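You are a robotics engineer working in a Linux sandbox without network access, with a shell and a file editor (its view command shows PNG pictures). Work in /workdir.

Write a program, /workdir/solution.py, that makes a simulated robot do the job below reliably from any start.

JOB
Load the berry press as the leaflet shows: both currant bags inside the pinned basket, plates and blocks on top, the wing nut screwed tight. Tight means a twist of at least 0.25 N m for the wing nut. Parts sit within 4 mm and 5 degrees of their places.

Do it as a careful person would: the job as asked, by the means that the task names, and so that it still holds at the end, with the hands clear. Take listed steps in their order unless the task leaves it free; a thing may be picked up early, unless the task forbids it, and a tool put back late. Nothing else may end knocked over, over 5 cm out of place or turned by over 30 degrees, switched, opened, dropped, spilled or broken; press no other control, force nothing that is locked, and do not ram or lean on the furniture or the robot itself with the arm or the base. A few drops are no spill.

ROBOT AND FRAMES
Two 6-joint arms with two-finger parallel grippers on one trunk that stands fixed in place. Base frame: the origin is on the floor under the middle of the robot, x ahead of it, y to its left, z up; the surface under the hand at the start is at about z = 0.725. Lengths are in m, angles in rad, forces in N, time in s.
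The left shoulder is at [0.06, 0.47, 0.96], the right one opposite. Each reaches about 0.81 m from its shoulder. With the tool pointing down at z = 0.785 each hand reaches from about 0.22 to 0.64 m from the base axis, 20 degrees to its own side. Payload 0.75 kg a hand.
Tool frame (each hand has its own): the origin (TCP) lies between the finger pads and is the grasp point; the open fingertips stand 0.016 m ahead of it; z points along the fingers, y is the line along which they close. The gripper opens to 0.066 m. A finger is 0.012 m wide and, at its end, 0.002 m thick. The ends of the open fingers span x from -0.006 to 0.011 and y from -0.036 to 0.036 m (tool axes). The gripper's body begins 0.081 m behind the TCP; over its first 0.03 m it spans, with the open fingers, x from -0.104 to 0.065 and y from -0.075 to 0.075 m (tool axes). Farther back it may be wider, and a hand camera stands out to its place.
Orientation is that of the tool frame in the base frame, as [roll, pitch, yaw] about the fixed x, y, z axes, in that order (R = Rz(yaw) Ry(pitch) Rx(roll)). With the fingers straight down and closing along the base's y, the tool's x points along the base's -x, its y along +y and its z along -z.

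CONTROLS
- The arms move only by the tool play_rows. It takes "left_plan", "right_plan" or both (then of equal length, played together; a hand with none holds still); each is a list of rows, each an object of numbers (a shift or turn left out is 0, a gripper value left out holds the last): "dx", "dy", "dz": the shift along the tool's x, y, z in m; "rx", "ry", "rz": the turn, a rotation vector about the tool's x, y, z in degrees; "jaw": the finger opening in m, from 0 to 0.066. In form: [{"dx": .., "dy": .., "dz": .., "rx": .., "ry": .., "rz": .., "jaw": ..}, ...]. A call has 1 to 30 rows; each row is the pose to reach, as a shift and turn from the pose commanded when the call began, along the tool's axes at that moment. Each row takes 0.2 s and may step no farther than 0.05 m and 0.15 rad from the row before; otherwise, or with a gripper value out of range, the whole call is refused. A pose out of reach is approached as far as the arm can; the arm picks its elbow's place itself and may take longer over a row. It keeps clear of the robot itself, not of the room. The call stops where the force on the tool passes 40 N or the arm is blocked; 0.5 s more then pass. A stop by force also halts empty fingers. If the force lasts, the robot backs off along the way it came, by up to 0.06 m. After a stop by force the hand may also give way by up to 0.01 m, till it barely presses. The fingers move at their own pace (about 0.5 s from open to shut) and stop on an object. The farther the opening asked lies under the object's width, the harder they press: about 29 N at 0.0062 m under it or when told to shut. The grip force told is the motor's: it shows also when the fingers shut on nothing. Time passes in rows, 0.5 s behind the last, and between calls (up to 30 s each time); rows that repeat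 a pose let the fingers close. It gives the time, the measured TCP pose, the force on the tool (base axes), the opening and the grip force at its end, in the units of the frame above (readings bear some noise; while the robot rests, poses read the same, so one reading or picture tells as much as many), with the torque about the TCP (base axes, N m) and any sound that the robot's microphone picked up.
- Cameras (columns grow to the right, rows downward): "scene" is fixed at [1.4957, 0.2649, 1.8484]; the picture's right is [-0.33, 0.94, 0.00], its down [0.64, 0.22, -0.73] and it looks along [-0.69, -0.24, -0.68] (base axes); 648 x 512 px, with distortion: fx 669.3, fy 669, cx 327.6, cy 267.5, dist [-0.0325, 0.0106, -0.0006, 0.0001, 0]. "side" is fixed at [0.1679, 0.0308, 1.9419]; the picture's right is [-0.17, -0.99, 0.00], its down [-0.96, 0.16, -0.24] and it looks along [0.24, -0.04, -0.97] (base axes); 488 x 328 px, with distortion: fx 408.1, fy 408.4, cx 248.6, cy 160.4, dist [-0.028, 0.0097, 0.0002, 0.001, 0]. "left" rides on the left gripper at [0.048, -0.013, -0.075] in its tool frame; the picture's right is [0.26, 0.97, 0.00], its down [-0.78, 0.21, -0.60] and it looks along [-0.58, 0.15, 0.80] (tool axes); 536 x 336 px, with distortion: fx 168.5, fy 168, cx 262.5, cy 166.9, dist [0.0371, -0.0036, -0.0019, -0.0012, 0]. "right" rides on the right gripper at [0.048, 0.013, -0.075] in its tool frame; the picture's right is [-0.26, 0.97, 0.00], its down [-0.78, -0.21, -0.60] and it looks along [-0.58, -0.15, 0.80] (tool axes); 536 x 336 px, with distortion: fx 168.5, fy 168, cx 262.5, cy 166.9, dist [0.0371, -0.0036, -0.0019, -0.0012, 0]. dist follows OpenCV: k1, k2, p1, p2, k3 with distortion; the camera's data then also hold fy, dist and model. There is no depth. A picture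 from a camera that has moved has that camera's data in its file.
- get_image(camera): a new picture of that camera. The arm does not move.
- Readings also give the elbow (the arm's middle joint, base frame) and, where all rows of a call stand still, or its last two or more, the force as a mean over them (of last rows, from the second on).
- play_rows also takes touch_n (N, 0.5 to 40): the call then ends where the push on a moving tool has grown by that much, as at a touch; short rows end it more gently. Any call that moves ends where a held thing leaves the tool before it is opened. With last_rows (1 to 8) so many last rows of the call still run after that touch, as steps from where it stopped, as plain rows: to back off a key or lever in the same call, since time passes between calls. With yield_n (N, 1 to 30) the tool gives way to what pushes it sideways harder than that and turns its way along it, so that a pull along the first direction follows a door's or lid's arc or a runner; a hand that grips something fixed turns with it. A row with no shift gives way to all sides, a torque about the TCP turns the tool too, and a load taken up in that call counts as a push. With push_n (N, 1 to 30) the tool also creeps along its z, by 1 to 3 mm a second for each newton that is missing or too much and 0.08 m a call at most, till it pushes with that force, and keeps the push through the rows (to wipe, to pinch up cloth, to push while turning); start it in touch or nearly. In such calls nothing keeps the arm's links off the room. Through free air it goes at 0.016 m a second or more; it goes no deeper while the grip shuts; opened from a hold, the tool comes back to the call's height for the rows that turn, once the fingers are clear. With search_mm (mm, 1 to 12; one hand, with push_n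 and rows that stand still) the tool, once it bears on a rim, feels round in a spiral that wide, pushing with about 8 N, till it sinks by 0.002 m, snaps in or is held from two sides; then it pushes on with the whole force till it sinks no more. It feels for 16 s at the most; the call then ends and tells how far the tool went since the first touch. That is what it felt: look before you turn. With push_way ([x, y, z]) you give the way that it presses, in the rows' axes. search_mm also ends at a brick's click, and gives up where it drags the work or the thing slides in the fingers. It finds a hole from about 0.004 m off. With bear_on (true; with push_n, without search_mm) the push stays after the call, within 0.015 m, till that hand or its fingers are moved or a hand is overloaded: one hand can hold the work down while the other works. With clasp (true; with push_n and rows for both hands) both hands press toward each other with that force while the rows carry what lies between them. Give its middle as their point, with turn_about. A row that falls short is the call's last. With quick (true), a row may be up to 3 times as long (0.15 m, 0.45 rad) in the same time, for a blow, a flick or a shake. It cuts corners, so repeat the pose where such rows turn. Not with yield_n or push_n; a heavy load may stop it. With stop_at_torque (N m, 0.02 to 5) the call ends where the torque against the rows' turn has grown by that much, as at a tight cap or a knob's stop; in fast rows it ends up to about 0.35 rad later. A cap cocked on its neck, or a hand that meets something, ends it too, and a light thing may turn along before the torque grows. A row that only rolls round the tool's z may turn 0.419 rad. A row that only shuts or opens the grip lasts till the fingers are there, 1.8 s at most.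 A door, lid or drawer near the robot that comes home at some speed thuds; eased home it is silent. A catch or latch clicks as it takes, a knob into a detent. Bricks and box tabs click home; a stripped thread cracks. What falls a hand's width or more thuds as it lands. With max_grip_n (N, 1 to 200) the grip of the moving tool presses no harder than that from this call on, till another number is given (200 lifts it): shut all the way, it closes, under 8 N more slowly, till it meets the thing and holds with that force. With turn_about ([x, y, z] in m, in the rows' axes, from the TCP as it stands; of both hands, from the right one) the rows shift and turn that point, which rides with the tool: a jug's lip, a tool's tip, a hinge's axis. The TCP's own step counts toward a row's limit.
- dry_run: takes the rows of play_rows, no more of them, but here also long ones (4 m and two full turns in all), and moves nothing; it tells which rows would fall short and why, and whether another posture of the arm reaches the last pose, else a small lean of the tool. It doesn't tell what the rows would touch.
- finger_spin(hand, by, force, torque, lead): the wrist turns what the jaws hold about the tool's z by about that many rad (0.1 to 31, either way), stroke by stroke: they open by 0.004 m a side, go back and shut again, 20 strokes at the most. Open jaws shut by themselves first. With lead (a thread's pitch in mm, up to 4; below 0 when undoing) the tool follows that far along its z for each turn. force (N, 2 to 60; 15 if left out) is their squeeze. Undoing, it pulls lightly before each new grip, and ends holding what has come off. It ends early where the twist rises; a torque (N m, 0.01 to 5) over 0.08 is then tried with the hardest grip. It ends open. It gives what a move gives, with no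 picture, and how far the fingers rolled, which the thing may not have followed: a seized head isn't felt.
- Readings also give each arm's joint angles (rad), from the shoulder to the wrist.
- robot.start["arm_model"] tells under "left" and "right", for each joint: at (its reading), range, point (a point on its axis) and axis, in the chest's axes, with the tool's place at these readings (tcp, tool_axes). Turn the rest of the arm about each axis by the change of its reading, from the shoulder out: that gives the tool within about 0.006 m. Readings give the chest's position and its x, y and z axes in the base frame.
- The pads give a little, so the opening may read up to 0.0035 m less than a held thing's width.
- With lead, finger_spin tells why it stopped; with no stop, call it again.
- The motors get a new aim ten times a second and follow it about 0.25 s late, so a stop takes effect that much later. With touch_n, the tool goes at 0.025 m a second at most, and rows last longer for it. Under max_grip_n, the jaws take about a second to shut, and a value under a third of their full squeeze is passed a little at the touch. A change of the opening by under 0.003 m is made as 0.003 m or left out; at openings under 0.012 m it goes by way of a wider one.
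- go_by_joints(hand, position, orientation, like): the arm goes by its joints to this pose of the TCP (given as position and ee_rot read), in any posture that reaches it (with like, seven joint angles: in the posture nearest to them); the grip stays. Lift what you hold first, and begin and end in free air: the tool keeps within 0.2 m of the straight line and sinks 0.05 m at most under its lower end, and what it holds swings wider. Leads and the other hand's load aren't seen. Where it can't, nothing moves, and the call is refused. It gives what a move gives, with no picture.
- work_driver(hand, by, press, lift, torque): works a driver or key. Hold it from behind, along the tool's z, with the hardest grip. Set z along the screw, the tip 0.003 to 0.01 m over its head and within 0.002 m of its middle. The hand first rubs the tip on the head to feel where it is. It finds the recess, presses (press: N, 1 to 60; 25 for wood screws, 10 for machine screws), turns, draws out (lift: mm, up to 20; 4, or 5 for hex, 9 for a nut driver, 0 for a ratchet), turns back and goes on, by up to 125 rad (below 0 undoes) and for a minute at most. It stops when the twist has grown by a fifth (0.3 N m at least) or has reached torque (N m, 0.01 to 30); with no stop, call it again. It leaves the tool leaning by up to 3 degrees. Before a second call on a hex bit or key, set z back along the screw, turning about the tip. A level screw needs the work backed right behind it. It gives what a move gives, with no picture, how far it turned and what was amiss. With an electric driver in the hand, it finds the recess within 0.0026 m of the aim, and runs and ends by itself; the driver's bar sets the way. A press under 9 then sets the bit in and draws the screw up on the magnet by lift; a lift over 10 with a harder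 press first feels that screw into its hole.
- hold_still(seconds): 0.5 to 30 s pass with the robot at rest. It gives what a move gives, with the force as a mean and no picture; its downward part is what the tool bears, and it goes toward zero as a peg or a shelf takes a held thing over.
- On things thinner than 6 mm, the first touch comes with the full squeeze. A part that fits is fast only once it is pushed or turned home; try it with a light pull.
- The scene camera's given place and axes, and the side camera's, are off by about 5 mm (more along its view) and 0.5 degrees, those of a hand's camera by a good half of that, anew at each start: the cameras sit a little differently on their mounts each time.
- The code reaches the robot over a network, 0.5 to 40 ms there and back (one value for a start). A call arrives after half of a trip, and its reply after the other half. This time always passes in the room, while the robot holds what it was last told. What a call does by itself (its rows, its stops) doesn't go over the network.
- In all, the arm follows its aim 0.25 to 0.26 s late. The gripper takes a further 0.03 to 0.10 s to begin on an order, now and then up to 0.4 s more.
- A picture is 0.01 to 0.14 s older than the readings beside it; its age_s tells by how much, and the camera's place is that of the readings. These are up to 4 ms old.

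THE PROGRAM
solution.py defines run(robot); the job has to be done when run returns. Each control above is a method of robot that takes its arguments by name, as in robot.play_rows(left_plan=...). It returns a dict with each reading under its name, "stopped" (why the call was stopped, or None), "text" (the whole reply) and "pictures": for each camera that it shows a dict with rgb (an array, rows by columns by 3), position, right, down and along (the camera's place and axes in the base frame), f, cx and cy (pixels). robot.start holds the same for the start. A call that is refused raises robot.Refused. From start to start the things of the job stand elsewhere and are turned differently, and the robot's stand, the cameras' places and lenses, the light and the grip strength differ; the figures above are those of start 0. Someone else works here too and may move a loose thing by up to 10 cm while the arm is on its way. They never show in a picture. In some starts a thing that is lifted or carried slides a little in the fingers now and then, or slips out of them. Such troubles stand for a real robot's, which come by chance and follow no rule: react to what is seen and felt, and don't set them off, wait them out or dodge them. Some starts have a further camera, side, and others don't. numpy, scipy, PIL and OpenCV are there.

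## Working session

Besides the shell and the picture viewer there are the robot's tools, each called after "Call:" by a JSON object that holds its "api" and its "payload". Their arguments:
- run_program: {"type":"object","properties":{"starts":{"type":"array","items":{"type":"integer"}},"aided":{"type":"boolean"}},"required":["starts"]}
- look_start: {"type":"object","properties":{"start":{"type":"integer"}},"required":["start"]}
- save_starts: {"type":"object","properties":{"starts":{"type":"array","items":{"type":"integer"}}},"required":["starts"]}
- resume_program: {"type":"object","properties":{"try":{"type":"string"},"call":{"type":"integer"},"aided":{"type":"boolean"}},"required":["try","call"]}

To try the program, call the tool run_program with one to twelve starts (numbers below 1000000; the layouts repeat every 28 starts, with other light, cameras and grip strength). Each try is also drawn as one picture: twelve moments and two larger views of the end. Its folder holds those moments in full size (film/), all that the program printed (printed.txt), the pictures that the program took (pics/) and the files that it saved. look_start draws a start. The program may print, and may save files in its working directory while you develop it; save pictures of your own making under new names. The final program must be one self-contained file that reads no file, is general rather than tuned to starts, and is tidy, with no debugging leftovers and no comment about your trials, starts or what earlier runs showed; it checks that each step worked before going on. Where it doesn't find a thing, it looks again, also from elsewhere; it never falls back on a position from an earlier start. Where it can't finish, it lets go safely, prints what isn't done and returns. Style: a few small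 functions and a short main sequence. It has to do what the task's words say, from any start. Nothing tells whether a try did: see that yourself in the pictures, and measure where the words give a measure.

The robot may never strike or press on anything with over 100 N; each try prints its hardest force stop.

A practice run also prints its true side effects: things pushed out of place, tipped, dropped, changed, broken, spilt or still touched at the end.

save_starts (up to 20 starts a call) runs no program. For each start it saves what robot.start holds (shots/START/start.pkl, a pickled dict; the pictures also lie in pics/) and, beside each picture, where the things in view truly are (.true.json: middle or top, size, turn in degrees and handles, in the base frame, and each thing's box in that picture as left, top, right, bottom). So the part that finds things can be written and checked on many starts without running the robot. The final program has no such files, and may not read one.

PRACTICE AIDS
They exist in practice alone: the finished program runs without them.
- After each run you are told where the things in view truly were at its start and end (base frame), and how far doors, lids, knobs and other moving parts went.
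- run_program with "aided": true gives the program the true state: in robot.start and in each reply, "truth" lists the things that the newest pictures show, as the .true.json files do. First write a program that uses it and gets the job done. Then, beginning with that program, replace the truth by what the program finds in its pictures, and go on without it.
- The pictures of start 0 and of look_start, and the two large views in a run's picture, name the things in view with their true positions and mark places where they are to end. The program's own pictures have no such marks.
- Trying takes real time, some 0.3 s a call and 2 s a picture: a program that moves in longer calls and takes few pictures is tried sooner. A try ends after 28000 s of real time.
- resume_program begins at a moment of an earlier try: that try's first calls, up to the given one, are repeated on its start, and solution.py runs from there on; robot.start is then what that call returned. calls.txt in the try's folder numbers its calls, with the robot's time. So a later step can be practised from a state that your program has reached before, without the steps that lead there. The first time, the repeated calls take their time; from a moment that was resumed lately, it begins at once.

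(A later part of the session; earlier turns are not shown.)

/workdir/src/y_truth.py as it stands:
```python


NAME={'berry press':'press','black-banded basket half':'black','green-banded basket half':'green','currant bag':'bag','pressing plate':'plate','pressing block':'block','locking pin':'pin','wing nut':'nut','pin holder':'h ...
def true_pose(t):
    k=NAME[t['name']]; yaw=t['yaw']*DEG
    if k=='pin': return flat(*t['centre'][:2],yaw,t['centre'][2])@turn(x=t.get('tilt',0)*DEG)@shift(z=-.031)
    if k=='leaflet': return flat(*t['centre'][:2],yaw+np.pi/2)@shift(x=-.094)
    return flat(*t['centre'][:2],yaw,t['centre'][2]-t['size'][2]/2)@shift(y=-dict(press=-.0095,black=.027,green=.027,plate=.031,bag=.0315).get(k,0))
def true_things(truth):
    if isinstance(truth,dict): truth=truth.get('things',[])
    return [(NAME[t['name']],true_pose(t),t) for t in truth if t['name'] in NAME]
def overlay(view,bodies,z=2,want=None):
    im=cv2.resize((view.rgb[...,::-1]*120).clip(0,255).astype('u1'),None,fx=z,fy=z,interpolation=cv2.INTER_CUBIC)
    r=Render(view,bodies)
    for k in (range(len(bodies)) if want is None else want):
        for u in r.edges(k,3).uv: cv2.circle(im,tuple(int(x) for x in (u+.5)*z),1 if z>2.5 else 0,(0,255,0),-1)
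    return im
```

```bash
cd /workdir; cat > lg <<'E'
#!/bin/bash
# lg RUN FROM TO : compact log between look numbers
awk -v a=$2 -v b=$3 '/^ *[0-9]+ c[0-9]/{n=$1} n>=a && n<=b' /workdir/runs/$1/log.txt | sed -E 's/ c[0-9]+ [0-9]+s//; s/  +/ /g; s/0\.([0-9][0-9])( |$)/.\1\2/g' | { if [ -z "$4" ]; then sed -E 's/ (pre|bla|gre|bag|pla|blo|nut|pin|hol|lea):\.?[0-9.]+//g'; else cat; fi; } | cut -c1-${W:-170}
E
chmod +x lg; grep -n "stroke 0" runs/020_start49/log.txt; awk '/stroke 0/{p=1} p' runs/020_start49/log.txt | grep -v "^ *[0-9]* c" | cut -c1-170 | head -90
```

```text
256:stroke 0 [ 0.94  0.59  0.63 -0.09  1.51 -1.84] ([([0.397, -0.037, 0.812], -88.0, 0), ([0.407, -0.036, 0.913], 136.0, 0)], [0.848, 0.871, 0.848, 0.871]) (0.2 0.2 167.9 0.0 0.1 43.4)
stroke 0 [ 0.94  0.59  0.63 -0.09  1.51 -1.84] ([([0.397, -0.037, 0.812], -88.0, 0), ([0.407, -0.036, 0.913], 136.0, 0)], [0.848, 0.871, 0.848, 0.871]) (0.2 0.2 167.9 0.0
yaw 130 lag 0.1 [0.2, -0.18, 0.05] [-11.9, -15.2, -3.7] z 198.3
yaw 100 lag 0.3 [0.22, -0.18, 0.06] [-11.3, -16.0, -3.1] z 197.5
yaw 70 lag 0.4 [-0.19, 0.16, 0.06] [1.8, 3.0, 3.2] z 197.4
yaw 40 lag 0.7 [-0.18, 0.09, 0.09] [-0.5, 1.8, 2.5] z 198.0
yaw 10 lag 0.1 [-0.2, 0.17, 0.04] [12.2, 18.9, 2.0] z 199.5
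yaw -20 lag 0.3 [0.22, -0.14, 0.05] [5.3, 10.2, -1.6] z 200.1
yaw -50 lag 0.2 [-0.18, 0.16, 0.05] [12.6, 18.6, 2.1] z 200.5
yaw -80 lag 0.4 [0.18, -0.06, 0.05] [6.3, 8.2, -1.4] z 200.5
([([0.397, -0.037, 0.812], -88.0, 0), ([0.407, -0.036, 0.912], -21.0, 0)], [0.848, 0.871, 0.848, 0.871]) nut-fork 111
([([0.397, -0.037, 0.812], -88.0, 0), ([0.407, -0.036, 0.912], -21.0, 0)], [0.848, 0.871, 0.848, 0.871]) (401.9 -35.5 892.5 -0.1 0.3 -140.0)
stroke 1 [ 0.94  0.6   0.63 -0.08  1.52 -2.63] ([([0.397, -0.037, 0.812], -88.0, 0), ([0.407, -0.036, 0.912], -21.0, 0)], [0.848, 0.871, 0.848, 0.871]) (0.2 -0.0 167.3 0.
yaw 175 lag 0.3 [0.19, -0.13, 0.08] [-10.7, -15.1, -3.6] z 198.6
yaw 145 lag -0.1 [-0.16, 0.07, -0.01] [-4.4, -7.0, 0.4] z 198.1
yaw 115 lag 0.2 [0.0, -0.02, 0.07] [-5.8, -7.7, -1.1] z 198.2
yaw 85 lag 0.4 [0.18, -0.14, 0.08] [-12.2, -16.2, -3.1] z 198.2
yaw 56 lag 0.8 [0.15, -0.19, 0.08] [-13.0, -16.7, -3.6] z 198.8
yaw 25 lag 0.2 [0.1, -0.12, 0.06] [1.7, 2.5, -3.5] z 198.1
yaw -5 lag 0.3 [-0.19, 0.18, 0.05] [13.1, 18.3, 2.3] z 198.6
yaw -35 lag 0.2 [-0.14, 0.14, 0.04] [12.6, 16.8, 2.0] z 198.9
yaw -65 lag 0.2 [0.2, -0.1, 0.1] [10.7, 13.9, 0.6] z 199.2
yaw -95 lag 0.3 [0.1, -0.18, 0.07] [5.1, 6.9, -1.5] z 199.3
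([([0.397, -0.037, 0.812], -88.0, 0), ([0.407, -0.036, 0.911], 144.0, 0)], [0.848, 0.871, 0.848, 0.871]) nut-fork 112
([([0.397, -0.037, 0.812], -88.0, 0), ([0.407, -0.036, 0.911], 144.0, 0)], [0.848, 0.871, 0.848, 0.871]) (401.8 -35.4 891.7 -0.0 -0.0 -154.7)
stroke 2 [ 0.94  0.63  0.61 -0.09  1.52 -2.72] ([([0.397, -0.037, 0.812], -88.0, 0), ([0.407, -0.036, 0.911], 152.0, 0)], [0.848, 0.871, 0.848, 0.871]) (0.0 -0.1 166.3 -0
yaw -180 lag 0.4 [-0.65, 0.13, 0.04] [4.4, 4.5, 23.7] z 219.5
yaw 150 lag 0.5 [-0.35, 0.01, 0.09] [-8.0, -14.6, 14.7] z 220.0
yaw 120 lag 0.5 [-0.46, 0.4, 0.14] [-6.4, -13.2, 22.3] z 219.9
yaw 91 lag 0.2 [-0.05, 0.52, 0.05] [-12.1, -15.4, 14.9] z 219.5
yaw 60 lag 0.2 [0.14, 0.65, 0.09] [-5.2, -7.6, 16.5] z 219.0
yaw 30 lag 0.3 [-0.51, 0.08, 0.0] [10.2, 12.9, 13.4] z 218.9
yaw 0 lag 0.5 [-0.01, -0.16, 0.08] [0.4, -3.5, 4.4] z 219.2
yaw -30 lag 0.3 [-0.13, 0.03, 0.08] [-7.3, -11.5, 0.6] z 219.5
yaw -60 lag 0.2 [-0.46, 0.48, 0.03] [8.5, 7.0, 14.2] z 219.0
yaw -90 lag 0.3 [-0.14, 0.11, 0.01] [1.3, -0.6, 3.3] z 219.0
([([0.397, -0.037, 0.812], -88.0, 0), ([0.407, -0.036, 0.91], -172.0, 0)], [0.848, 0.871, 0.848, 0.871]) nut-fork 112
([([0.397, -0.037, 0.812], -88.0, 0), ([0.407, -0.036, 0.91], -172.0, 0)], [0.848, 0.871, 0.848, 0.871]) (401.9 -35.1 890.9 0.0 0.1 -149.2)
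stroke 3 [ 0.94  0.6   0.65 -0.08  1.5  -2.82] ([([0.397, -0.037, 0.812], -88.0, 0), ([0.407, -0.036, 0.91], -172.0, 0)], [0.848, 0.871, 0.848, 0.871]) (0.0 0.0 165.1 -0.
yaw -174 lag 0.0 [-0.02, -0.02, 0.04] [-5.6, -8.2, -0.2] z 195.1
yaw 156 lag 0.2 [0.01, -0.05, 0.05] [-8.2, -11.0, -2.2] z 195.1
yaw 126 lag 0.7 [0.2, -0.1, 0.08] [-11.3, -16.9, -2.7] z 195.3
yaw 96 lag 0.4 [-0.12, 0.12, 0.07] [-4.6, -7.1, 0.3] z 195.3
yaw 66 lag 0.3 [0.21, -0.15, 0.09] [-13.1, -16.8, -2.8] z 194.5
yaw 36 lag 0.2 [0.2, -0.13, 0.08] [0.0, 0.6, -4.4] z 194.2
yaw 6 lag 0.3 [-0.03, 0.03, 0.06] [6.6, 8.2, -0.6] z 196.6
yaw -24 lag 0.5 [-0.24, 0.14, 0.05] [9.0, 12.3, 0.6] z 197.3
yaw -54 lag 0.3 [0.18, -0.15, 0.08] [0.4, 2.8, -3.9] z 196.5
yaw -84 lag 0.2 [-0.08, 0.05, 0.0] [11.8, 14.1, 0.4] z 195.9
([([0.397, -0.037, 0.812], -88.0, 0), ([0.407, -0.036, 0.909], -25.0, 0)], [0.848, 0.871, 0.848, 0.871]) nut-fork 112
([([0.397, -0.037, 0.812], -88.0, 0), ([0.407, -0.036, 0.909], -25.0, 0)], [0.848, 0.871, 0.848, 0.871]) (401.9 -35.2 889.1 0.0 0.1 -143.4)
stroke 4 [ 0.94  0.64  0.65 -0.07  1.52 -2.93] ([([0.397, -0.037, 0.812], -88.0, 0), ([0.407, -0.036, 0.909], -26.0, 0)], [0.848, 0.871, 0.848, 0.871]) (-0.1 0.1 163.7 -0
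yaw -168 lag -0.1 [0.47, 0.3, 0.03] [-14.9, -20.0, 17.2] z 216.1
yaw 162 lag 0.1 [0.58, 0.0, -0.01] [-16.6, -20.2, 15.8] z 215.6
yaw 132 lag 0.0 [0.08, 0.08, 0.0] [-2.5, -1.3, 21.3] z 215.2
yaw 102 lag 0.2 [-0.12, -0.15, 0.02] [1.2, 5.6, 22.7] z 214.9
yaw 72 lag 0.6 [-0.24, -0.24, 0.07] [-2.0, 0.8, 19.1] z 215.3
yaw 42 lag 0.6 [-0.27, -0.12, 0.06] [-0.9, -1.4, 17.3] z 215.5
yaw 11 lag 0.3 [-0.06, -0.25, 0.11] [4.4, 0.9, 6.7] z 216.2
yaw -19 lag 0.5 [-0.48, 0.22, 0.05] [9.0, 8.8, 12.9] z 216.7
yaw -48 lag 0.4 [-0.25, 0.11, -0.03] [6.0, 6.2, 4.0] z 215.9
yaw -78 lag 0.1 [-0.05, 0.1, 0.02] [9.5, 12.1, 1.1] z 194.7
yaw -108 lag 0.2 [-0.03, -0.07, 0.03] [7.6, 11.1, -1.2] z 194.0
([([0.397, -0.037, 0.812], -88.0, 0), ([0.407, -0.036, 0.907], 88.0, 0)], [0.848, 0.871, 0.848, 0.871]) nut-fork 115
([([0.397, -0.037, 0.812], -88.0, 0), ([0.407, -0.036, 0.907], 88.0, 0)], [0.848, 0.871, 0.848, 0.871]) (402.1 -35.2 888.3 0.0 -0.0 -163.9)
stroke 5 [ 0.94  0.59  0.64 -0.08  1.5  -2.92] ([([0.397, -0.037, 0.812], -88.0, 0), ([0.407, -0.036, 0.907], 88.0, 0)], [0.848, 0.871, 0.848, 0.871]) (0.2 -0.0 162.7 -0.
yaw -169 lag 0.3 [0.02, 0.02, 0.04] [-2.7, -5.3, 0.8] z 193.0
yaw 161 lag 0.2 [0.13, 0.02, 0.05] [-9.2, -14.0, -2.4] z 191.9
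yaw 131 lag 0.2 [0.22, -0.16, 0.14] [-11.2, -17.0, -2.8] z 191.4
yaw 101 lag 0.3 [-0.21, 0.11, 0.07] [-2.2, -3.6, 1.9] z 192.3
yaw 71 lag 0.2 [0.19, -0.19, 0.09] [-12.4, -16.5, -3.4] z 191.7
yaw 41 lag 0.2 [-0.25, 0.09, 0.01] [11.0, 16.4, 0.7] z 195.8
yaw 11 lag 0.1 [-0.24, 0.24, 0.05] [11.7, 17.3, 3.4] z 195.8
yaw -18 lag 0.4 [0.17, -0.08, 0.08] [3.0, 5.0, -1.9] z 195.9
yaw -49 lag 0.3 [-0.19, 0.27, 0.03] [11.9, 17.6, 3.3] z 195.6
yaw -79 lag 0.4 [0.08, -0.15, 0.09] [6.8, 9.6, -0.3] z 195.5
yaw -109 lag 0.3 [0.14, -0.22, 0.1] [2.7, 1.7, -2.4] z 195.4
([([0.397, -0.037, 0.812], -88.0, 0), ([0.407, -0.036, 0.906], 131.0, 0)], [0.848, 0.871, 0.848, 0.871]) nut-fork 116
([([0.397, -0.037, 0.812], -88.0, 0), ([0.407, -0.036, 0.906], 131.0, 0)], [0.848, 0.871, 0.848, 0.871]) (402.0 -35.1 886.6 0.0 0.0 -163.2)
stroke 6 [ 0.94  0.63  0.63 -0.08  1.52 -2.93] ([([0.397, -0.037, 0.812], -88.0, 0), ([0.407, -0.036, 0.906], 130.0, 0)], [0.848, 0.871, 0.848, 0.871]) (0.2 -0.0 161.2 -0
yaw -168 lag 0.2 [-0.54, 0.12, 0.03] [2.6, 0.9, 22.4] z 214.4
yaw 162 lag 0.4 [-0.54, 0.36, 0.05] [-2.4, -10.0, 20.6] z 214.7
yaw 132 lag 0.6 [-0.37, 0.37, 0.15] [-11.3, -18.9, 17.9] z 214.5
yaw 102 lag 0.5 [-0.12, 0.47, 0.07] [-12.8, -17.4, 16.0] z 214.0
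yaw 72 lag 0.3 [-0.18, 0.91, 0.03] [-1.0, -0.9, 22.6] z 213.9
yaw 42 lag 0.5 [-0.01, 0.71, 0.09] [3.1, 3.2, 23.5] z 213.2
yaw 12 lag 0.6 [0.06, 0.23, 0.04] [7.9, 7.5, 11.8] z 212.9
yaw -18 lag 0.6 [0.02, 0.18, 0.1] [9.0, 8.4, 12.9] z 212.2
yaw -48 lag 0.6 [0.23, -0.22, 0.13] [-5.0, -10.9, 0.6] z 211.8
yaw -78 lag 0.8 [0.07, -0.37, 0.19] [0.0, -3.4, 10.0] z 211.8
([([0.397, -0.036, 0.813], -88.0, 0), ([0.407, -0.036, 0.905], 178.0, 0)], [0.848, 0.871, 0.848, 0.871])
```

```bash
cd /workdir; ls; wc -l src/*; cat mk.sh; cat /tmp/x.py
```

```text
__pycache__
dev
explib.py
lg
lg.py
mk.sh
mont.py
pics
py
runs
shots
solution.py
src
start0
top.py
tr.py
v
   78 src/a_geom.py
  122 src/b_shapes.py
  268 src/c_vision.py
  301 src/d_world.py
  160 src/e_arm.py
   89 src/f_plan.py
  114 src/g_grasp.py
  143 src/h_move.py
  142 src/i_job.py
   11 src/k_run.py
   19 src/t_ctl.py
   10 src/t_survey.py
   17 src/y_truth.py
   70 src/z_dbg.py
 1544 total
#!/bin/bash
# mk.sh [state.pkl] [extra.py]: development build
cd /workdir; cat src/[a-k]_*.py src/y_truth.py src/z_dbg.py > solution.py
[ -n "$1" ] && echo "RESUME='/workdir/$1'" >> solution.py
[ -n "$2" ] && cat $2 >> solution.py
python -m py_compile solution.py
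def tighten(W):
    pickle.dump(freeze(W),open(f'state_{D.calls}.pkl','wb'))
    nut=W.known('nut')[0]; press=W.things[0]; arm=min(W.arms,key=lambda a:norm((nut.T[:3,3]-a.shoulder)[:2]))
    def tr(): return [(t['centre'],t['yaw'],t['tilt']) for k,T,t in true_things(D.truth) if k in('nut','press')],[t['centre'][2] for k,T,t in true_things(D.truth) if k in('block','plate')]
    def fork(yaw,h=0):
        return flat(*nut.T[:2,3],yaw,nut.T[2,3]+.031+h)@DOWN@shift(x=-.0034)
    def tq(): return arm.reply[arm.name+'_ft_torque'][2]
    for stroke in range(10):
        arm.jaw=.05
        yaws=[heading(nut.T)+a*DEG for a in (-35,-15,5,25,145,165,185,205)]
        yaw=min([y for y in yaws if arm.margin(fork(y))>.0],key=lambda y:arm.joints(fork(y))[5])
        travel(W,arm,fork(yaw,.035)); W.look(arm); arm.line(fork(yaw)); W.look(arm)
        L('stroke',stroke,arm.joints(arm.read),tr(),f6(gap(nut.T,press.T)))
        step=30; done=False
        while arm.joints(arm.read)[5]<2.85-step*DEG:
            n=max(1,int(step/6)); path=[fork(yaw-a*DEG) for a in np.linspace(0,step,n+1)[1:]]; yaw-=step*DEG
            try: arm.follow(path,False,**(dict(stop_at_torque=.25) if step>5 else {}))
            except Trouble as e: L('TROUBLE',e,arm.reply['text'][:300]); step=2; yaw=heading(arm.true@DOWN)
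            lag=(arm.joints(arm.sent)-arm.joints(arm.read))[5]/DEG
            L('yaw %.0f'%(heading(arm.true@DOWN)/DEG),'lag %.1f'%lag,arm.reply[arm.name+'_ft_torque'],arm.reply[arm.name+'_wrist_force'],'z %.1f'%((arm.true[2,3]-TABLE)*1e3))
            if abs(tq())>.15 and step>5: step=5
            if step<=5: W.robot.get_image(camera=arm.name); L(tr())
            if abs(tq())>.75: done=True; break
        nut.T=flat(*nut.T[:2,3],heading(arm.true@DOWN)-60*DEG,nut.T[2,3]); W.loosen(nut,nut.T,spread((0,0,2),(0,0,10)))
        arm.follow([fork(heading(arm.true@DOWN)+a*DEG) for a in (3,6,9)],False); W.look(arm); L(tr(),'nut-fork %.0f'%((heading(nut.T)-heading(arm.true@DOWN))/DEG%180))
        arm.line(shift(z=.04)@arm.true); W.look(arm); L(tr(),f6(gap(nut.T,np.eye(4))))
        if done: break
```

```bash
cd /workdir; cat src/a_geom.py src/b_shapes.py src/c_vision.py
```

```text
"""Loads the berry press: bags, basket halves, pins, plates, blocks, wing nut.

The hand cameras fit edge models of the parts, which also corrects the arms' readings.
Each part is then carried to its place under visual control, and checked there.
"""
from collections import namedtuple
from copy import copy
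from functools import partial
from itertools import groupby, product
from operator import attrgetter

import cv2
import numpy as np
from numpy.linalg import inv, norm
from scipy.linalg import block_diag
from scipy.spatial import cKDTree
from scipy.spatial.transform import Rotation

TABLE = 0.725
MM = 0.001
DEG = np.pi / 180
DOWN = np.diag([-1.0, 1.0, -1.0, 1.0])
OPEN = 0.066


class Trouble(Exception):
    """A step did not work out."""


# ---------------------------------------------------------------- poses

def pose(position=(0, 0, 0), rotation=None):
    T = np.eye(4)
    T[:3, 3] = position
    if rotation is not None:
        T[:3, :3] = rotation
    return T


def rot(vector):
    return cv2.Rodrigues(np.array(vector, float))[0]


def shift(x=0.0, y=0.0, z=0.0):
    return pose((x, y, z))


def turn(x=0.0, y=0.0, z=0.0):
    return pose(rotation=rot((x, y, z)))


def flat(x, y, yaw, z=TABLE):
    return shift(x, y, z) @ turn(z=yaw)


def heading(T):
    return np.arctan2(T[1, 0], T[0, 0])


def apply(T, points):
    return points @ np.swapaxes(T[..., :3, :3], -1, -2) + T[..., None, :3, 3]


def nudge(T, step):
    """Shifts poses by step[:3] and turns them about their origin by step[3:], in base axes."""
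    T = T.copy()
    T[..., :3, :3] = rot(step[3:]) @ T[..., :3, :3]
    T[..., :3, 3] += step[:3]
    return T


def gap(A, B):
    """The nudge that takes B to A."""
    return np.r_[A[:3, 3] - B[:3, 3], Rotation.from_matrix(A[:3, :3] @ B[:3, :3].T).as_rotvec()]


def spread(length, angle):
    return np.r_[np.broadcast_to(length, 3) * MM, np.broadcast_to(angle, 3) * DEG]


# ---------------------------------------------------------------- shapes (mm, as lists of quads)

# Colours of faces that look up, with the table as 1.
COLOURS = dict(table=(1, 1, 1), red=(1.25, .52, .5), steel=(1.4, 1.35, 1.35), wood=(1.5, 1.17, .8),
               dark=(.9, .66, .55), oak=(1.27, .94, .65), brass=(1.5, 1.12, .55), black=(.5, .48, .49),
               green=(.72, 1.15, .8), bag=(1.4, .98, 1.12), paper=(1.65, 1.6, 1.55), finger=(.4, .38, .36),
               hole=(.1, .1, .1))
MATERIALS = list(COLOURS)


def loft(rings, closed=True):
    rings = np.array(rings, float)
    ahead = np.roll(rings, -1, 1)
    quads = np.stack([rings[:-1], ahead[:-1], ahead[1:], rings[1:]], 2)
    return (quads if closed else quads[:, :-1]).reshape(-1, 4, 3)


def lathe(profile, count=16, arc=None):
    a = np.linspace(*arc, count) if arc else np.linspace(0, 2 * np.pi, count, endpoint=False)
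    return loft([np.c_[r * np.cos(a), r * np.sin(a), z + 0 * a] for r, z in profile], not arc)


def tube(inner, outer, bottom, top, *rest):
    return lathe([(inner, bottom), (outer, bottom), (outer, top), (inner, top), (inner, bottom)], *rest)


def segment(radius, chord, levels):
    """A D-shaped prism; levels are (scale, height) pairs."""
    edge = np.arcsin(chord / radius)
    a = np.linspace(edge, np.pi - edge, 25)
    outline = radius * np.c_[np.cos(a), np.sin(a)]
    middle = outline.mean(0)
    levels = [(0, levels[0][1]), *levels, (0, levels[-1][1])]
    return loft([np.c_[middle + (outline - middle) * scale, z + 0 * a] for scale, z in levels])


def box(x0, x1, y0, y1, z0, z1):
    low, high = [np.array([(x0, y0, z), (x1, y0, z), (x1, y1, z), (x0, y1, z)]) for z in (z0, z1)]
    return np.concatenate([loft([low, high]), [low[::-1], high]])


def around(quads, degrees):
    return np.concatenate([quads @ rot((0, 0, a * DEG)).T for a in degrees])


class Mesh:
    """Coloured quads, with their edges and a cloud of surface points."""

    def __init__(self, **parts):
        self.quads = np.concatenate([q for quads in parts.values() for q in quads]) * MM
        self.material = np.concatenate([[MATERIALS.index(m)] * len(q) for m in parts for q in parts[m]])
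        q = self.quads
        normal = np.cross(q[:, 2] - q[:, 0], q[:, 3] - q[:, 1])
        self.normal = normal / (norm(normal, axis=1)[:, None] + 1e-15)
        corners, edges = np.round(q * 1e5 + .01).astype(int), {}
        for face in np.flatnonzero(norm(normal, axis=1) > 1e-12):
            for k in range(4):
                a, b = sorted([tuple(corners[face, k]), tuple(corners[face, (k + 1) % 4])])
                if a != b:
                    edges.setdefault((self.material[face], a, b), [face, k, face])[2] = face
        face, k, other = np.array(list(edges.values())).T
        fold = np.where(face == other, 0, (self.normal[face] * self.normal[other]).sum(1))
        keep = fold < .9999
        self.faces, self.crease = np.c_[face, other][keep], fold[keep] < .8
        self.tails, self.heads = q[face, k][keep], q[face, (k + 1) % 4][keep]
        self.cloud, self.skin = self.cover(q), self.cover(q, 2 * MM)
        main = self.cover(q[self.material == self.material[0]])
        self.middle, self.bulk = main.mean(0), norm(main.std(0))
        self.radius = norm(self.cloud - self.middle, axis=1).max()

    @staticmethod
    def cover(quads, spacing=4 * MM):
        points = []
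        for a, b, c, d in quads:
            s = np.linspace(0, 1, 2 + int(max(norm(b - a), norm(c - d)) / spacing))[:, None, None]
            t = np.linspace(0, 1, 2 + int(max(norm(d - a), norm(c - b)) / spacing))[:, None]
            points.append(((a + (b - a) * s) * (1 - t) + (d + (c - d) * s) * t).reshape(-1, 3))
        points = np.concatenate(points)
        return points[np.unique(np.round(points / spacing), axis=0, return_index=True)[1]]


def basket_half(colour, eye):
    boards = [around(box(57, 63.2, -5.55, 5.55, 0, 100), np.linspace(13.9, 166.1, 11)),
              box(48.2, 64.9, 2, 6.2, 0, 99.9), box(-64.9, -48.2, 2, 6.2, 0, 99.9)]
    bands = [tube(63.7, 65.3, z, z + 13, 25, (.03, np.pi - .03)) for z in (12, eye)]
    eyes = around(tube(3.8, 8.5, eye + .3, eye + 12) + [77, 0, 0], (0, 180))
    return Mesh(wood=boards, **{colour: bands + [eyes]})


# Sections of a finger along the tool's z: z, x from, x to, thickness.
FINGER = np.array([(-68, -8, 24, 18.5), (-57.3, -18, 35.5, 18.5), (-53.2, -19.2, 32.4, 18.5),
                   (-39, -15.6, 20.5, 22.2), (-15, -9.6, 15.7, 12.1), (16, -1.7, 8.7, 1.2)])


def finger(side):
    rings = [[(a, .24 + (16 - z) * .043, z), (b, .24 + (16 - z) * .043, z), (b, .24 + t, z), (a, .24 + t, z)]
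             for z, a, b, t in [*FINGER, (16, 3, 3, 0)]]
    return Mesh(finger=[(loft(rings) * [1, side, 1])[:, ::side]])


FINGERS = {side: finger(side) for side in (1, -1)}
SHAPES = dict(
    press=Mesh(red=[lathe([(0, 28.3), (98.2, 28.3), (99.6, 47.8), (96.3, 47.8), (94, 33.6), (0, 33.6)], 60),
                    around(box(67.5, 75, -6.9, 6.9, 33.6, 42.7), range(30, 360, 60)),
                    box(-44.3, 44.3, -6.7, 6.7, 33.6, 41.6), box(-66.9, 66.9, -1.2, 1.2, 33.6, 40.1),
                    tube(0, 5.7, 97, 119) @ rot((np.pi / 2, 0, 0)).T + [0, 0, 33]],
               steel=[tube(0, 5.7, 33.6, 175)]),
    black=basket_half("black", 72),
    green=basket_half("green", 86),
    bag=Mesh(bag=[segment(54, 9, [(.92, 0), (.99, 7.7), (.968, 57.7), (.953, 65.9), (.948, 67.9)])]),
    plate=Mesh(wood=[segment(55.2, 7.3, [(1, 0), (1, 11.3)]), box(-37.8, 37.8, 22, 35.7, 11.3, 27.6),
                     *[box(a, b, 22, 35.7, 27.6, 33.4) for a, b in ((-37.8, -33.1), (-8.8, 8.8), (33.1, 37.8))]]),
    holder=Mesh(oak=[box(-45, 45, -25, 25, 0, 34)]),
    block=Mesh(dark=[box(-11, 11, -40, 40, 0, 23.8)]),
    nut=Mesh(black=[lathe([(0, 0), (27.1, 0), (27.1, 6.2), (16.8, 11), (14.8, 37.5), (13.4, 39.3), (6.2, 39.3)], 32),
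                    around(box(13.4, 44.5, -4.1, 4.1, 21.3, 35.6), (0, 180))],
             hole=[lathe([(6.2, 39.3), (6.2, 5), (0, 5)])]),
    pin=Mesh(brass=[lathe([(0, 40.3), (7.8, 40.3), (7.8, 60.2), (5.9, 62), (0, 62)])],
             steel=[lathe([(0, 0), (1, 0), (3, 8.9), (3, 40.3)], 12)]),
    leaflet=Mesh(paper=[box(-2, 2, -210, 210, 0, 325) @ rot((0, 35 * DEG, 0)).T]))


# ---------------------------------------------------------------- pictures

def tint(rgb):
    """Brightness and two colour axes, on which shade counts for little."""
    return np.log(np.asarray(rgb, "f4") + .08) @ np.float32([[.2, .9, .5], [.2, -.9, .5], [.2, 0, -1]])


def painted(colour, up):
    return tint(colour * (.62 + .38 * np.clip(up, -.4, 1))[..., None])


def pick(image, uv):
    """Interpolated pixel values at an array of picture positions."""
    where = uv.reshape(len(uv), -1, 2).astype("f4")
    return cv2.remap(image, where, None, cv2.INTER_LINEAR, borderMode=cv2.BORDER_REPLICATE).reshape(*uv.shape[:-1], -1)


def lookup(image, uv):
    """The pixel values nearest to a list of picture positions."""
    u, v = np.rint(uv).clip(0, np.array(image.shape[::-1]) - 1).astype(int).T
    return image[v, u]


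def table_grid(cell, height=0.0):
    x, y = np.meshgrid(np.arange(.17, .88, cell), np.arange(-.66, .66, cell), indexing="ij")
    return np.stack([x, y, 0 * x + TABLE + height], -1)


class View:
    """An undistorted picture, scaled to the table's grey. T is the camera's pose."""

    def __init__(self, picture, grey):
        self.K = np.array([[picture["f"], 0, picture["cx"]], [0, picture["fy"], picture["cy"]], [0, 0, 1]])
        axes = np.c_[picture["right"], picture["down"], picture["along"]]
        self.T = pose(picture["position"], Rotation.from_matrix(axes).as_matrix())
        rgb, inside = [cv2.undistort(image, self.K, np.array(picture["dist"]))
                       for image in (picture["rgb"], np.full(picture["rgb"].shape[:2], 255, "u1"))]
        self.valid = cv2.erode((inside > 254).astype("u1"), np.ones((5, 5)), borderValue=0) > 0
        uv = self.project(table_grid(.01)[8:42, 15:-15].reshape(-1, 3))
        uv = uv[((uv > 15) & (uv < [rgb.shape[1] - 15, .45 * rgb.shape[0]])).all(1)].astype(int)
        table = rgb[uv[:, 1], uv[:, 0]].astype("f4")
        table = table[(np.ptp(table, axis=1) < .2 * table.mean(1)) & (table.mean(1) > .4 * grey.mean())]
        self.grey = np.median(table, 0) if len(table) > 60 else grey
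        self.rgb = cv2.GaussianBlur(rgb / self.grey, (0, 0), .7)
        self.tint = tint(self.rgb)
        self.soft = cv2.GaussianBlur(self.tint, (0, 0), 2)

    def pixels(self, points):
        """Picture positions of points in the camera's frame."""
        return points[..., :2] / np.maximum(points[..., 2:], 1e-4) * self.K[[0, 1], [0, 1]] + self.K[:2, 2]

    def project(self, points):
        return self.pixels(apply(inv(self.T), points))

    def raster(self, quads):
        """For each pixel the nearest quad's number (from 1) and its inverse depth."""
        height, width = self.valid.shape
        uv = self.pixels(quads)
        normal = np.cross(quads[:, 2] - quads[:, 0], quads[:, 3] - quads[:, 1])
        offset = (normal * quads[:, 0]).sum(1)

        def spans(start, end, limit):
            start, end = np.ceil([start, end]).clip(0, limit).astype(int)
            count = np.maximum(end - start, 0)
            return count, np.arange(count.sum()) - np.repeat(np.cumsum(count) - count - start, count)

        facing = (offset < 0) & (quads[..., 2].min(1) > .004)
        count, y = spans(uv[..., 1].min(1), uv[..., 1].max(1) * facing, height)
        face = np.repeat(np.arange(len(quads)), count)
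        a, b = uv[face], np.roll(uv[face], -1, 1)
        t = (y[:, None] - a[..., 1]) / (b[..., 1] - a[..., 1] + 1e-9)
        cut, hit = a[..., 0] + t * (b[..., 0] - a[..., 0]), (t >= 0) & (t <= 1)
        count, x = spans(np.where(hit, cut, 1e9).min(1), np.where(hit, cut, -1).max(1), width)
        plane = normal[face] / offset[face, None] @ inv(self.K)
        near = np.repeat(plane[:, 0], count) * x + np.repeat(plane[:, 1] * y + plane[:, 2], count)
        buffer = np.zeros(height * width, np.int64)
        np.maximum.at(buffer, np.repeat(y * width, count) + x,
                      (near * 1e6).astype(np.int64) << 16 | np.repeat(face + 1, count))
        buffer = buffer.reshape(height, width)
        return buffer & 0xffff, (buffer >> 16).astype("f4") * 1e-6

    def relief(self):
        """Where the picture has edges, whatever their colour and contrast."""
        slope = norm([cv2.Sobel(self.tint, -1, *way) for way in ((1, 0), (0, 1))], axis=(0, 3))
        slope = (slope / (slope + .3)).astype("f4")
        return slope - cv2.GaussianBlur(slope, (0, 0), 2.5)

    def window(self, centre, radius):
        """The part of the view round a point of the room."""
        part = copy(self)
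        size = int(radius * self.K[0, 0] * 1.5 / max(apply(inv(self.T), centre[None])[0, 2], .03)) + 12
        u, v = self.project(centre[None])[0].clip(0, self.valid.shape[::-1]).astype(int)
        left, top = max(u - size, 0), max(v - size, 0)
        for layer in ("valid", "rgb", "tint", "soft"):
            setattr(part, layer, getattr(self, layer)[top:v + size, left:u + size].copy())
        part.valid[[0, -1]] = part.valid[:, [0, -1]] = False
        part.K = self.K - [[0, 0, left], [0, 0, top], [0, 0, 0]]
        return part


class Render:
    """What a view should show of bodies, given as (mesh, pose) pairs."""

    def __init__(self, view, bodies):
        self.view, self.bodies = view, bodies
        self.face, self.near = view.raster(np.concatenate([apply(inv(view.T) @ T, m.quads) for m, T in bodies]))
        material = np.concatenate([[0]] + [m.material for m, _ in bodies])
        up = np.concatenate([[1]] + [m.normal @ T[2, :3] for m, T in bodies])
        self.colour = painted(np.array(list(COLOURS.values()))[material], up)
        self.body = np.repeat(np.arange(-1, len(bodies)), [1] + [len(m.quads) for m, _ in bodies])
        fingers = (material == MATERIALS.index("finger"))[self.face].astype("u1")
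        self.free = view.valid & (cv2.dilate(fingers, np.ones((9, 9))) == 0)
        self.far = cv2.erode(self.near, np.ones((3, 3)))

    def edges(self, index, spacing=4):
        """Points on a body's visible edges, with their normals and the expected step in tint."""
        view, (mesh, T) = self.view, self.bodies[index]
        M = inv(view.T) @ T
        front = (((inv(M)[:3, 3] - mesh.quads[:, 0]) * mesh.normal).sum(1) > 0)[mesh.faces]
        a, b = apply(M, mesh.tails), apply(M, mesh.heads)
        shown = np.flatnonzero(((front[:, 0] != front[:, 1]) | mesh.crease & front[:, 0])
                               & (a[:, 2] > .01) & (b[:, 2] > .01))
        run = view.pixels(b[shown]) - view.pixels(a[shown])
        length = norm(run, axis=1).clip(1e-6, 600)
        ends = np.r_[0, np.cumsum(length)]
        along = np.arange(spacing / 2, ends[-1], spacing)
        k = np.searchsorted(ends, along) - 1
        t, edge = ((along - ends[k]) / length[k])[:, None], shown[k]
        points = mesh.tails[edge] + t * (mesh.heads - mesh.tails)[edge]
        local = apply(M, points)
        uv, normal = view.pixels(local), run[k][:, ::-1] * [1, -1] / norm(run[k], axis=1)[:, None].clip(1e-6)
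        step = self.colour[lookup(self.face, uv + 1.3 * normal)] - self.colour[lookup(self.face, uv - 1.3 * normal)]
        free = view.valid if mesh in FINGERS.values() else self.free
        ok = lookup(free, uv) & (lookup(self.far, uv) * (local[:, 2] - .0015) < 1) & (norm(step, axis=1) > .08)
        return Edges(view, points[ok], uv[ok], normal[ok], step[ok])

    def shown(self, index):
        """The share of a body that lies in the picture and is not hidden by others."""
        mesh, T = self.bodies[index]
        uv = self.view.project(apply(T, mesh.cloud[::3]))
        return (lookup(self.free, uv) & np.isin(self.body[lookup(self.face, uv)], (-1, index))).mean()

    def likeness(self, index):
        """How well the picture's colours agree with a body's, from 0 to 1."""
        mask = (self.body[self.face] == index) & self.free
        miss = self.view.tint[mask] - self.colour[self.face[mask]]
        return np.exp(-(miss ** 2).sum(1) / .12).sum() / (mask.sum() + 1)

    def gain(self, index):
        """How many pixels a body explains better than the bare table does."""
        mask = (self.body[self.face] == index) & self.free
        body, table = [np.exp(-((self.view.tint[mask] - colour) ** 2).sum(1) / .06).sum()
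                       for colour in (self.colour[self.face[mask]], self.colour[0])]
        return body - table

    def search(self, indices, scatter, pivot, tries=400):
        """The nudge of these bodies about a pivot that best lays their outlines on the picture's."""
        view, edges = self.view, [self.edges(k) for k in indices]
        if sum(len(e.uv) for e in edges) < LEAST_EDGES:
            return np.zeros(6)
        points = np.concatenate([apply(self.bodies[k][1], e.points) for k, e in zip(indices, edges)])
        uv, across = np.concatenate([e.uv for e in edges]), 3 * np.concatenate([e.normal for e in edges])
        drawn = cv2.GaussianBlur(self.colour[self.face], (0, 0), 2)
        step = pick(drawn, uv + across) - pick(drawn, uv - across)
        weight = (step ** 2).sum(1) + 1e-6
        random = np.random.default_rng(0)
        k = random.choice(len(points), min(tries // 3, 200), p=weight / weight.sum())
        points, across, step, weight = points[k] - pivot, across[k], step[k], weight[k]
        best, free = np.zeros((1, 6)), self.free.astype("f4")
        for scale in (1, .4, .2, .1):
            z = np.r_[best, best[random.integers(len(best), size=tries)] + scale * random.normal(size=(tries, 6))]
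            turns = Rotation.from_rotvec(z[:, 3:] * scatter[3:]).as_matrix()
            uv = view.project(points @ turns.transpose(0, 2, 1) + (z[:, :3] * scatter[:3] + pivot)[:, None])
            seen, found = pick(free, uv)[..., 0], pick(view.soft, uv + across) - pick(view.soft, uv - across)
            match = (2 * (found * step).sum(2) / ((found ** 2).sum(2) + weight)).clip(0) ** 2
            score = (match * seen + .15 * (1 - seen)).mean(1) - .002 * (z ** 2).sum(1)
            best = z[np.argsort(-score)[:int(2 + 25 * scale)]]
        return best[0] * scatter


class Edges:
    """Model edge points, and the edges of the picture that lie across them."""

    def __init__(self, view, points, uv, normal, step):
        self.view, self.points, self.uv, self.normal, self.step = view, points, uv, normal, step

    def scan(self, reach):
        offsets = np.arange(-reach - 2, reach + 3.)
        line = self.uv[:, None] + offsets[:, None] * self.normal[:, None]
        aside = 1.3 * self.normal[:, None, ::-1] * [1, -1]

        def slope(image):
            profile = (pick(image, line) + pick(image, line + aside) + pick(image, line - aside)) / 3
            return profile[:, 2:] - profile[:, :-2]

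        size, g = norm(self.step, axis=1)[:, None], slope(self.view.tint)
        r = ((g * self.step[:, None]).sum(2) / size).clip(0) ** 2 / (norm(g, axis=2) + 1e-3)
        peak = r[:, 1:-1]
        self.strength = ((peak >= r[:, :-2]) & (peak > r[:, 2:])) * peak ** 2 / (peak ** 2 + (.3 * size) ** 2 + .0009)
        g = slope(self.view.rgb)
        a, b, c = [(part * g[:, 1:-1]).sum(2) for part in (g[:, :-2], g[:, 1:-1], g[:, 2:])]
        self.offsets = offsets[2:-2] + (.5 * (c - a) / (2 * b - a - c).clip(1e-6)).clip(-1, 1)
        return self

    def pull(self, T, blur):
        """For the body at T: normal equations for nudging it onto the picture's edges, and the share that fits."""
        view, world = self.view, apply(T, self.points)
        local = apply(inv(view.T), world)
        now = ((view.pixels(local) - self.uv) * self.normal).sum(1)
        weights = self.strength * np.exp(-.5 * ((self.offsets - now[:, None]) / blur) ** 2)
        total = weights.sum(1)
        miss, trust = (weights * self.offsets).sum(1) / (total + 1e-9) - now, total / (total + .15)
        g = self.normal * view.K[[0, 1], [0, 1]] / local[:, 2:]
        g = np.c_[g, -(g * local[:, :2]).sum(1) / local[:, 2]] @ view.T[:3, :3].T
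        J = np.c_[g, np.cross(world - T[:3, 3], g)]
        # Errors along one outline are alike, so many points tell little more than some dozens.
        weighted = J.T * trust / (blur ** 2 * (3 + trust.sum() / 25))
        return weighted @ J, weighted @ miss, trust.mean()


# Rounds of edge fitting: how many pixels to scan, and the blurs to use in turn.
ROUNDS = ((8, (4, 4, 3, 2, 2)), (5, (2, 2, 1.5, 1.5)), (3, (1.2, 1.2, 1, 1)))
LEAST_EDGES = 12


def lever(point, pivot):
    """Turns a nudge about a pivot into the same nudge about another point."""
    A = np.eye(6)
    A[:3, 3:] = np.cross(point - pivot, np.eye(3))
    return A


def fit(view, mesh, start, scatter, others):
    """Fits one body among others to the view. Gives its pose and how good the fit is."""
    T, prior, share = start, np.diag(1 / scatter ** 2), 0
    for reach, blurs in ROUNDS:
        render = Render(view, [(mesh, T)] + others)
        edges = render.edges(0, 3)
        if len(edges.uv) < LEAST_EDGES:
            return T, 0
        edges.scan(reach)
        for blur in blurs:
            H, b, share = edges.pull(T, blur)
            T = nudge(T, np.linalg.solve(H + prior, b - prior @ gap(T, start)))
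    return T, share * render.likeness(0) ** .5


def finger_bodies(tool, width):
    return [(mesh, tool @ shift(y=side * width / 2)) for side, mesh in FINGERS.items()]


def camera_mount(view, read, width):
    """The camera's pose in the tool frame, from the fingers' outlines."""
    view.T = given = inv(read) @ view.T
    bodies, prior = finger_bodies(np.eye(4), width), np.diag(1 / spread(2.5, .25) ** 2)
    for reach, blurs in ((14, (7, 7, 5, 5, 3.5, 3.5)), *ROUNDS):
        render = Render(view, bodies)
        edges = [render.edges(k).scan(reach) for k in (0, 1)]
        for blur in blurs:
            H, b = prior, -prior @ gap(view.T, given)
            for edge, (_, T) in zip(edges, bodies):
                A = -lever(T[:3, 3], view.T[:3, 3])
                part = edge.pull(T, blur)
                H, b = H + A.T @ part[0] @ A, b + A.T @ part[1]
            view.T = nudge(view.T, np.linalg.solve(H, b))
    return view.T
```

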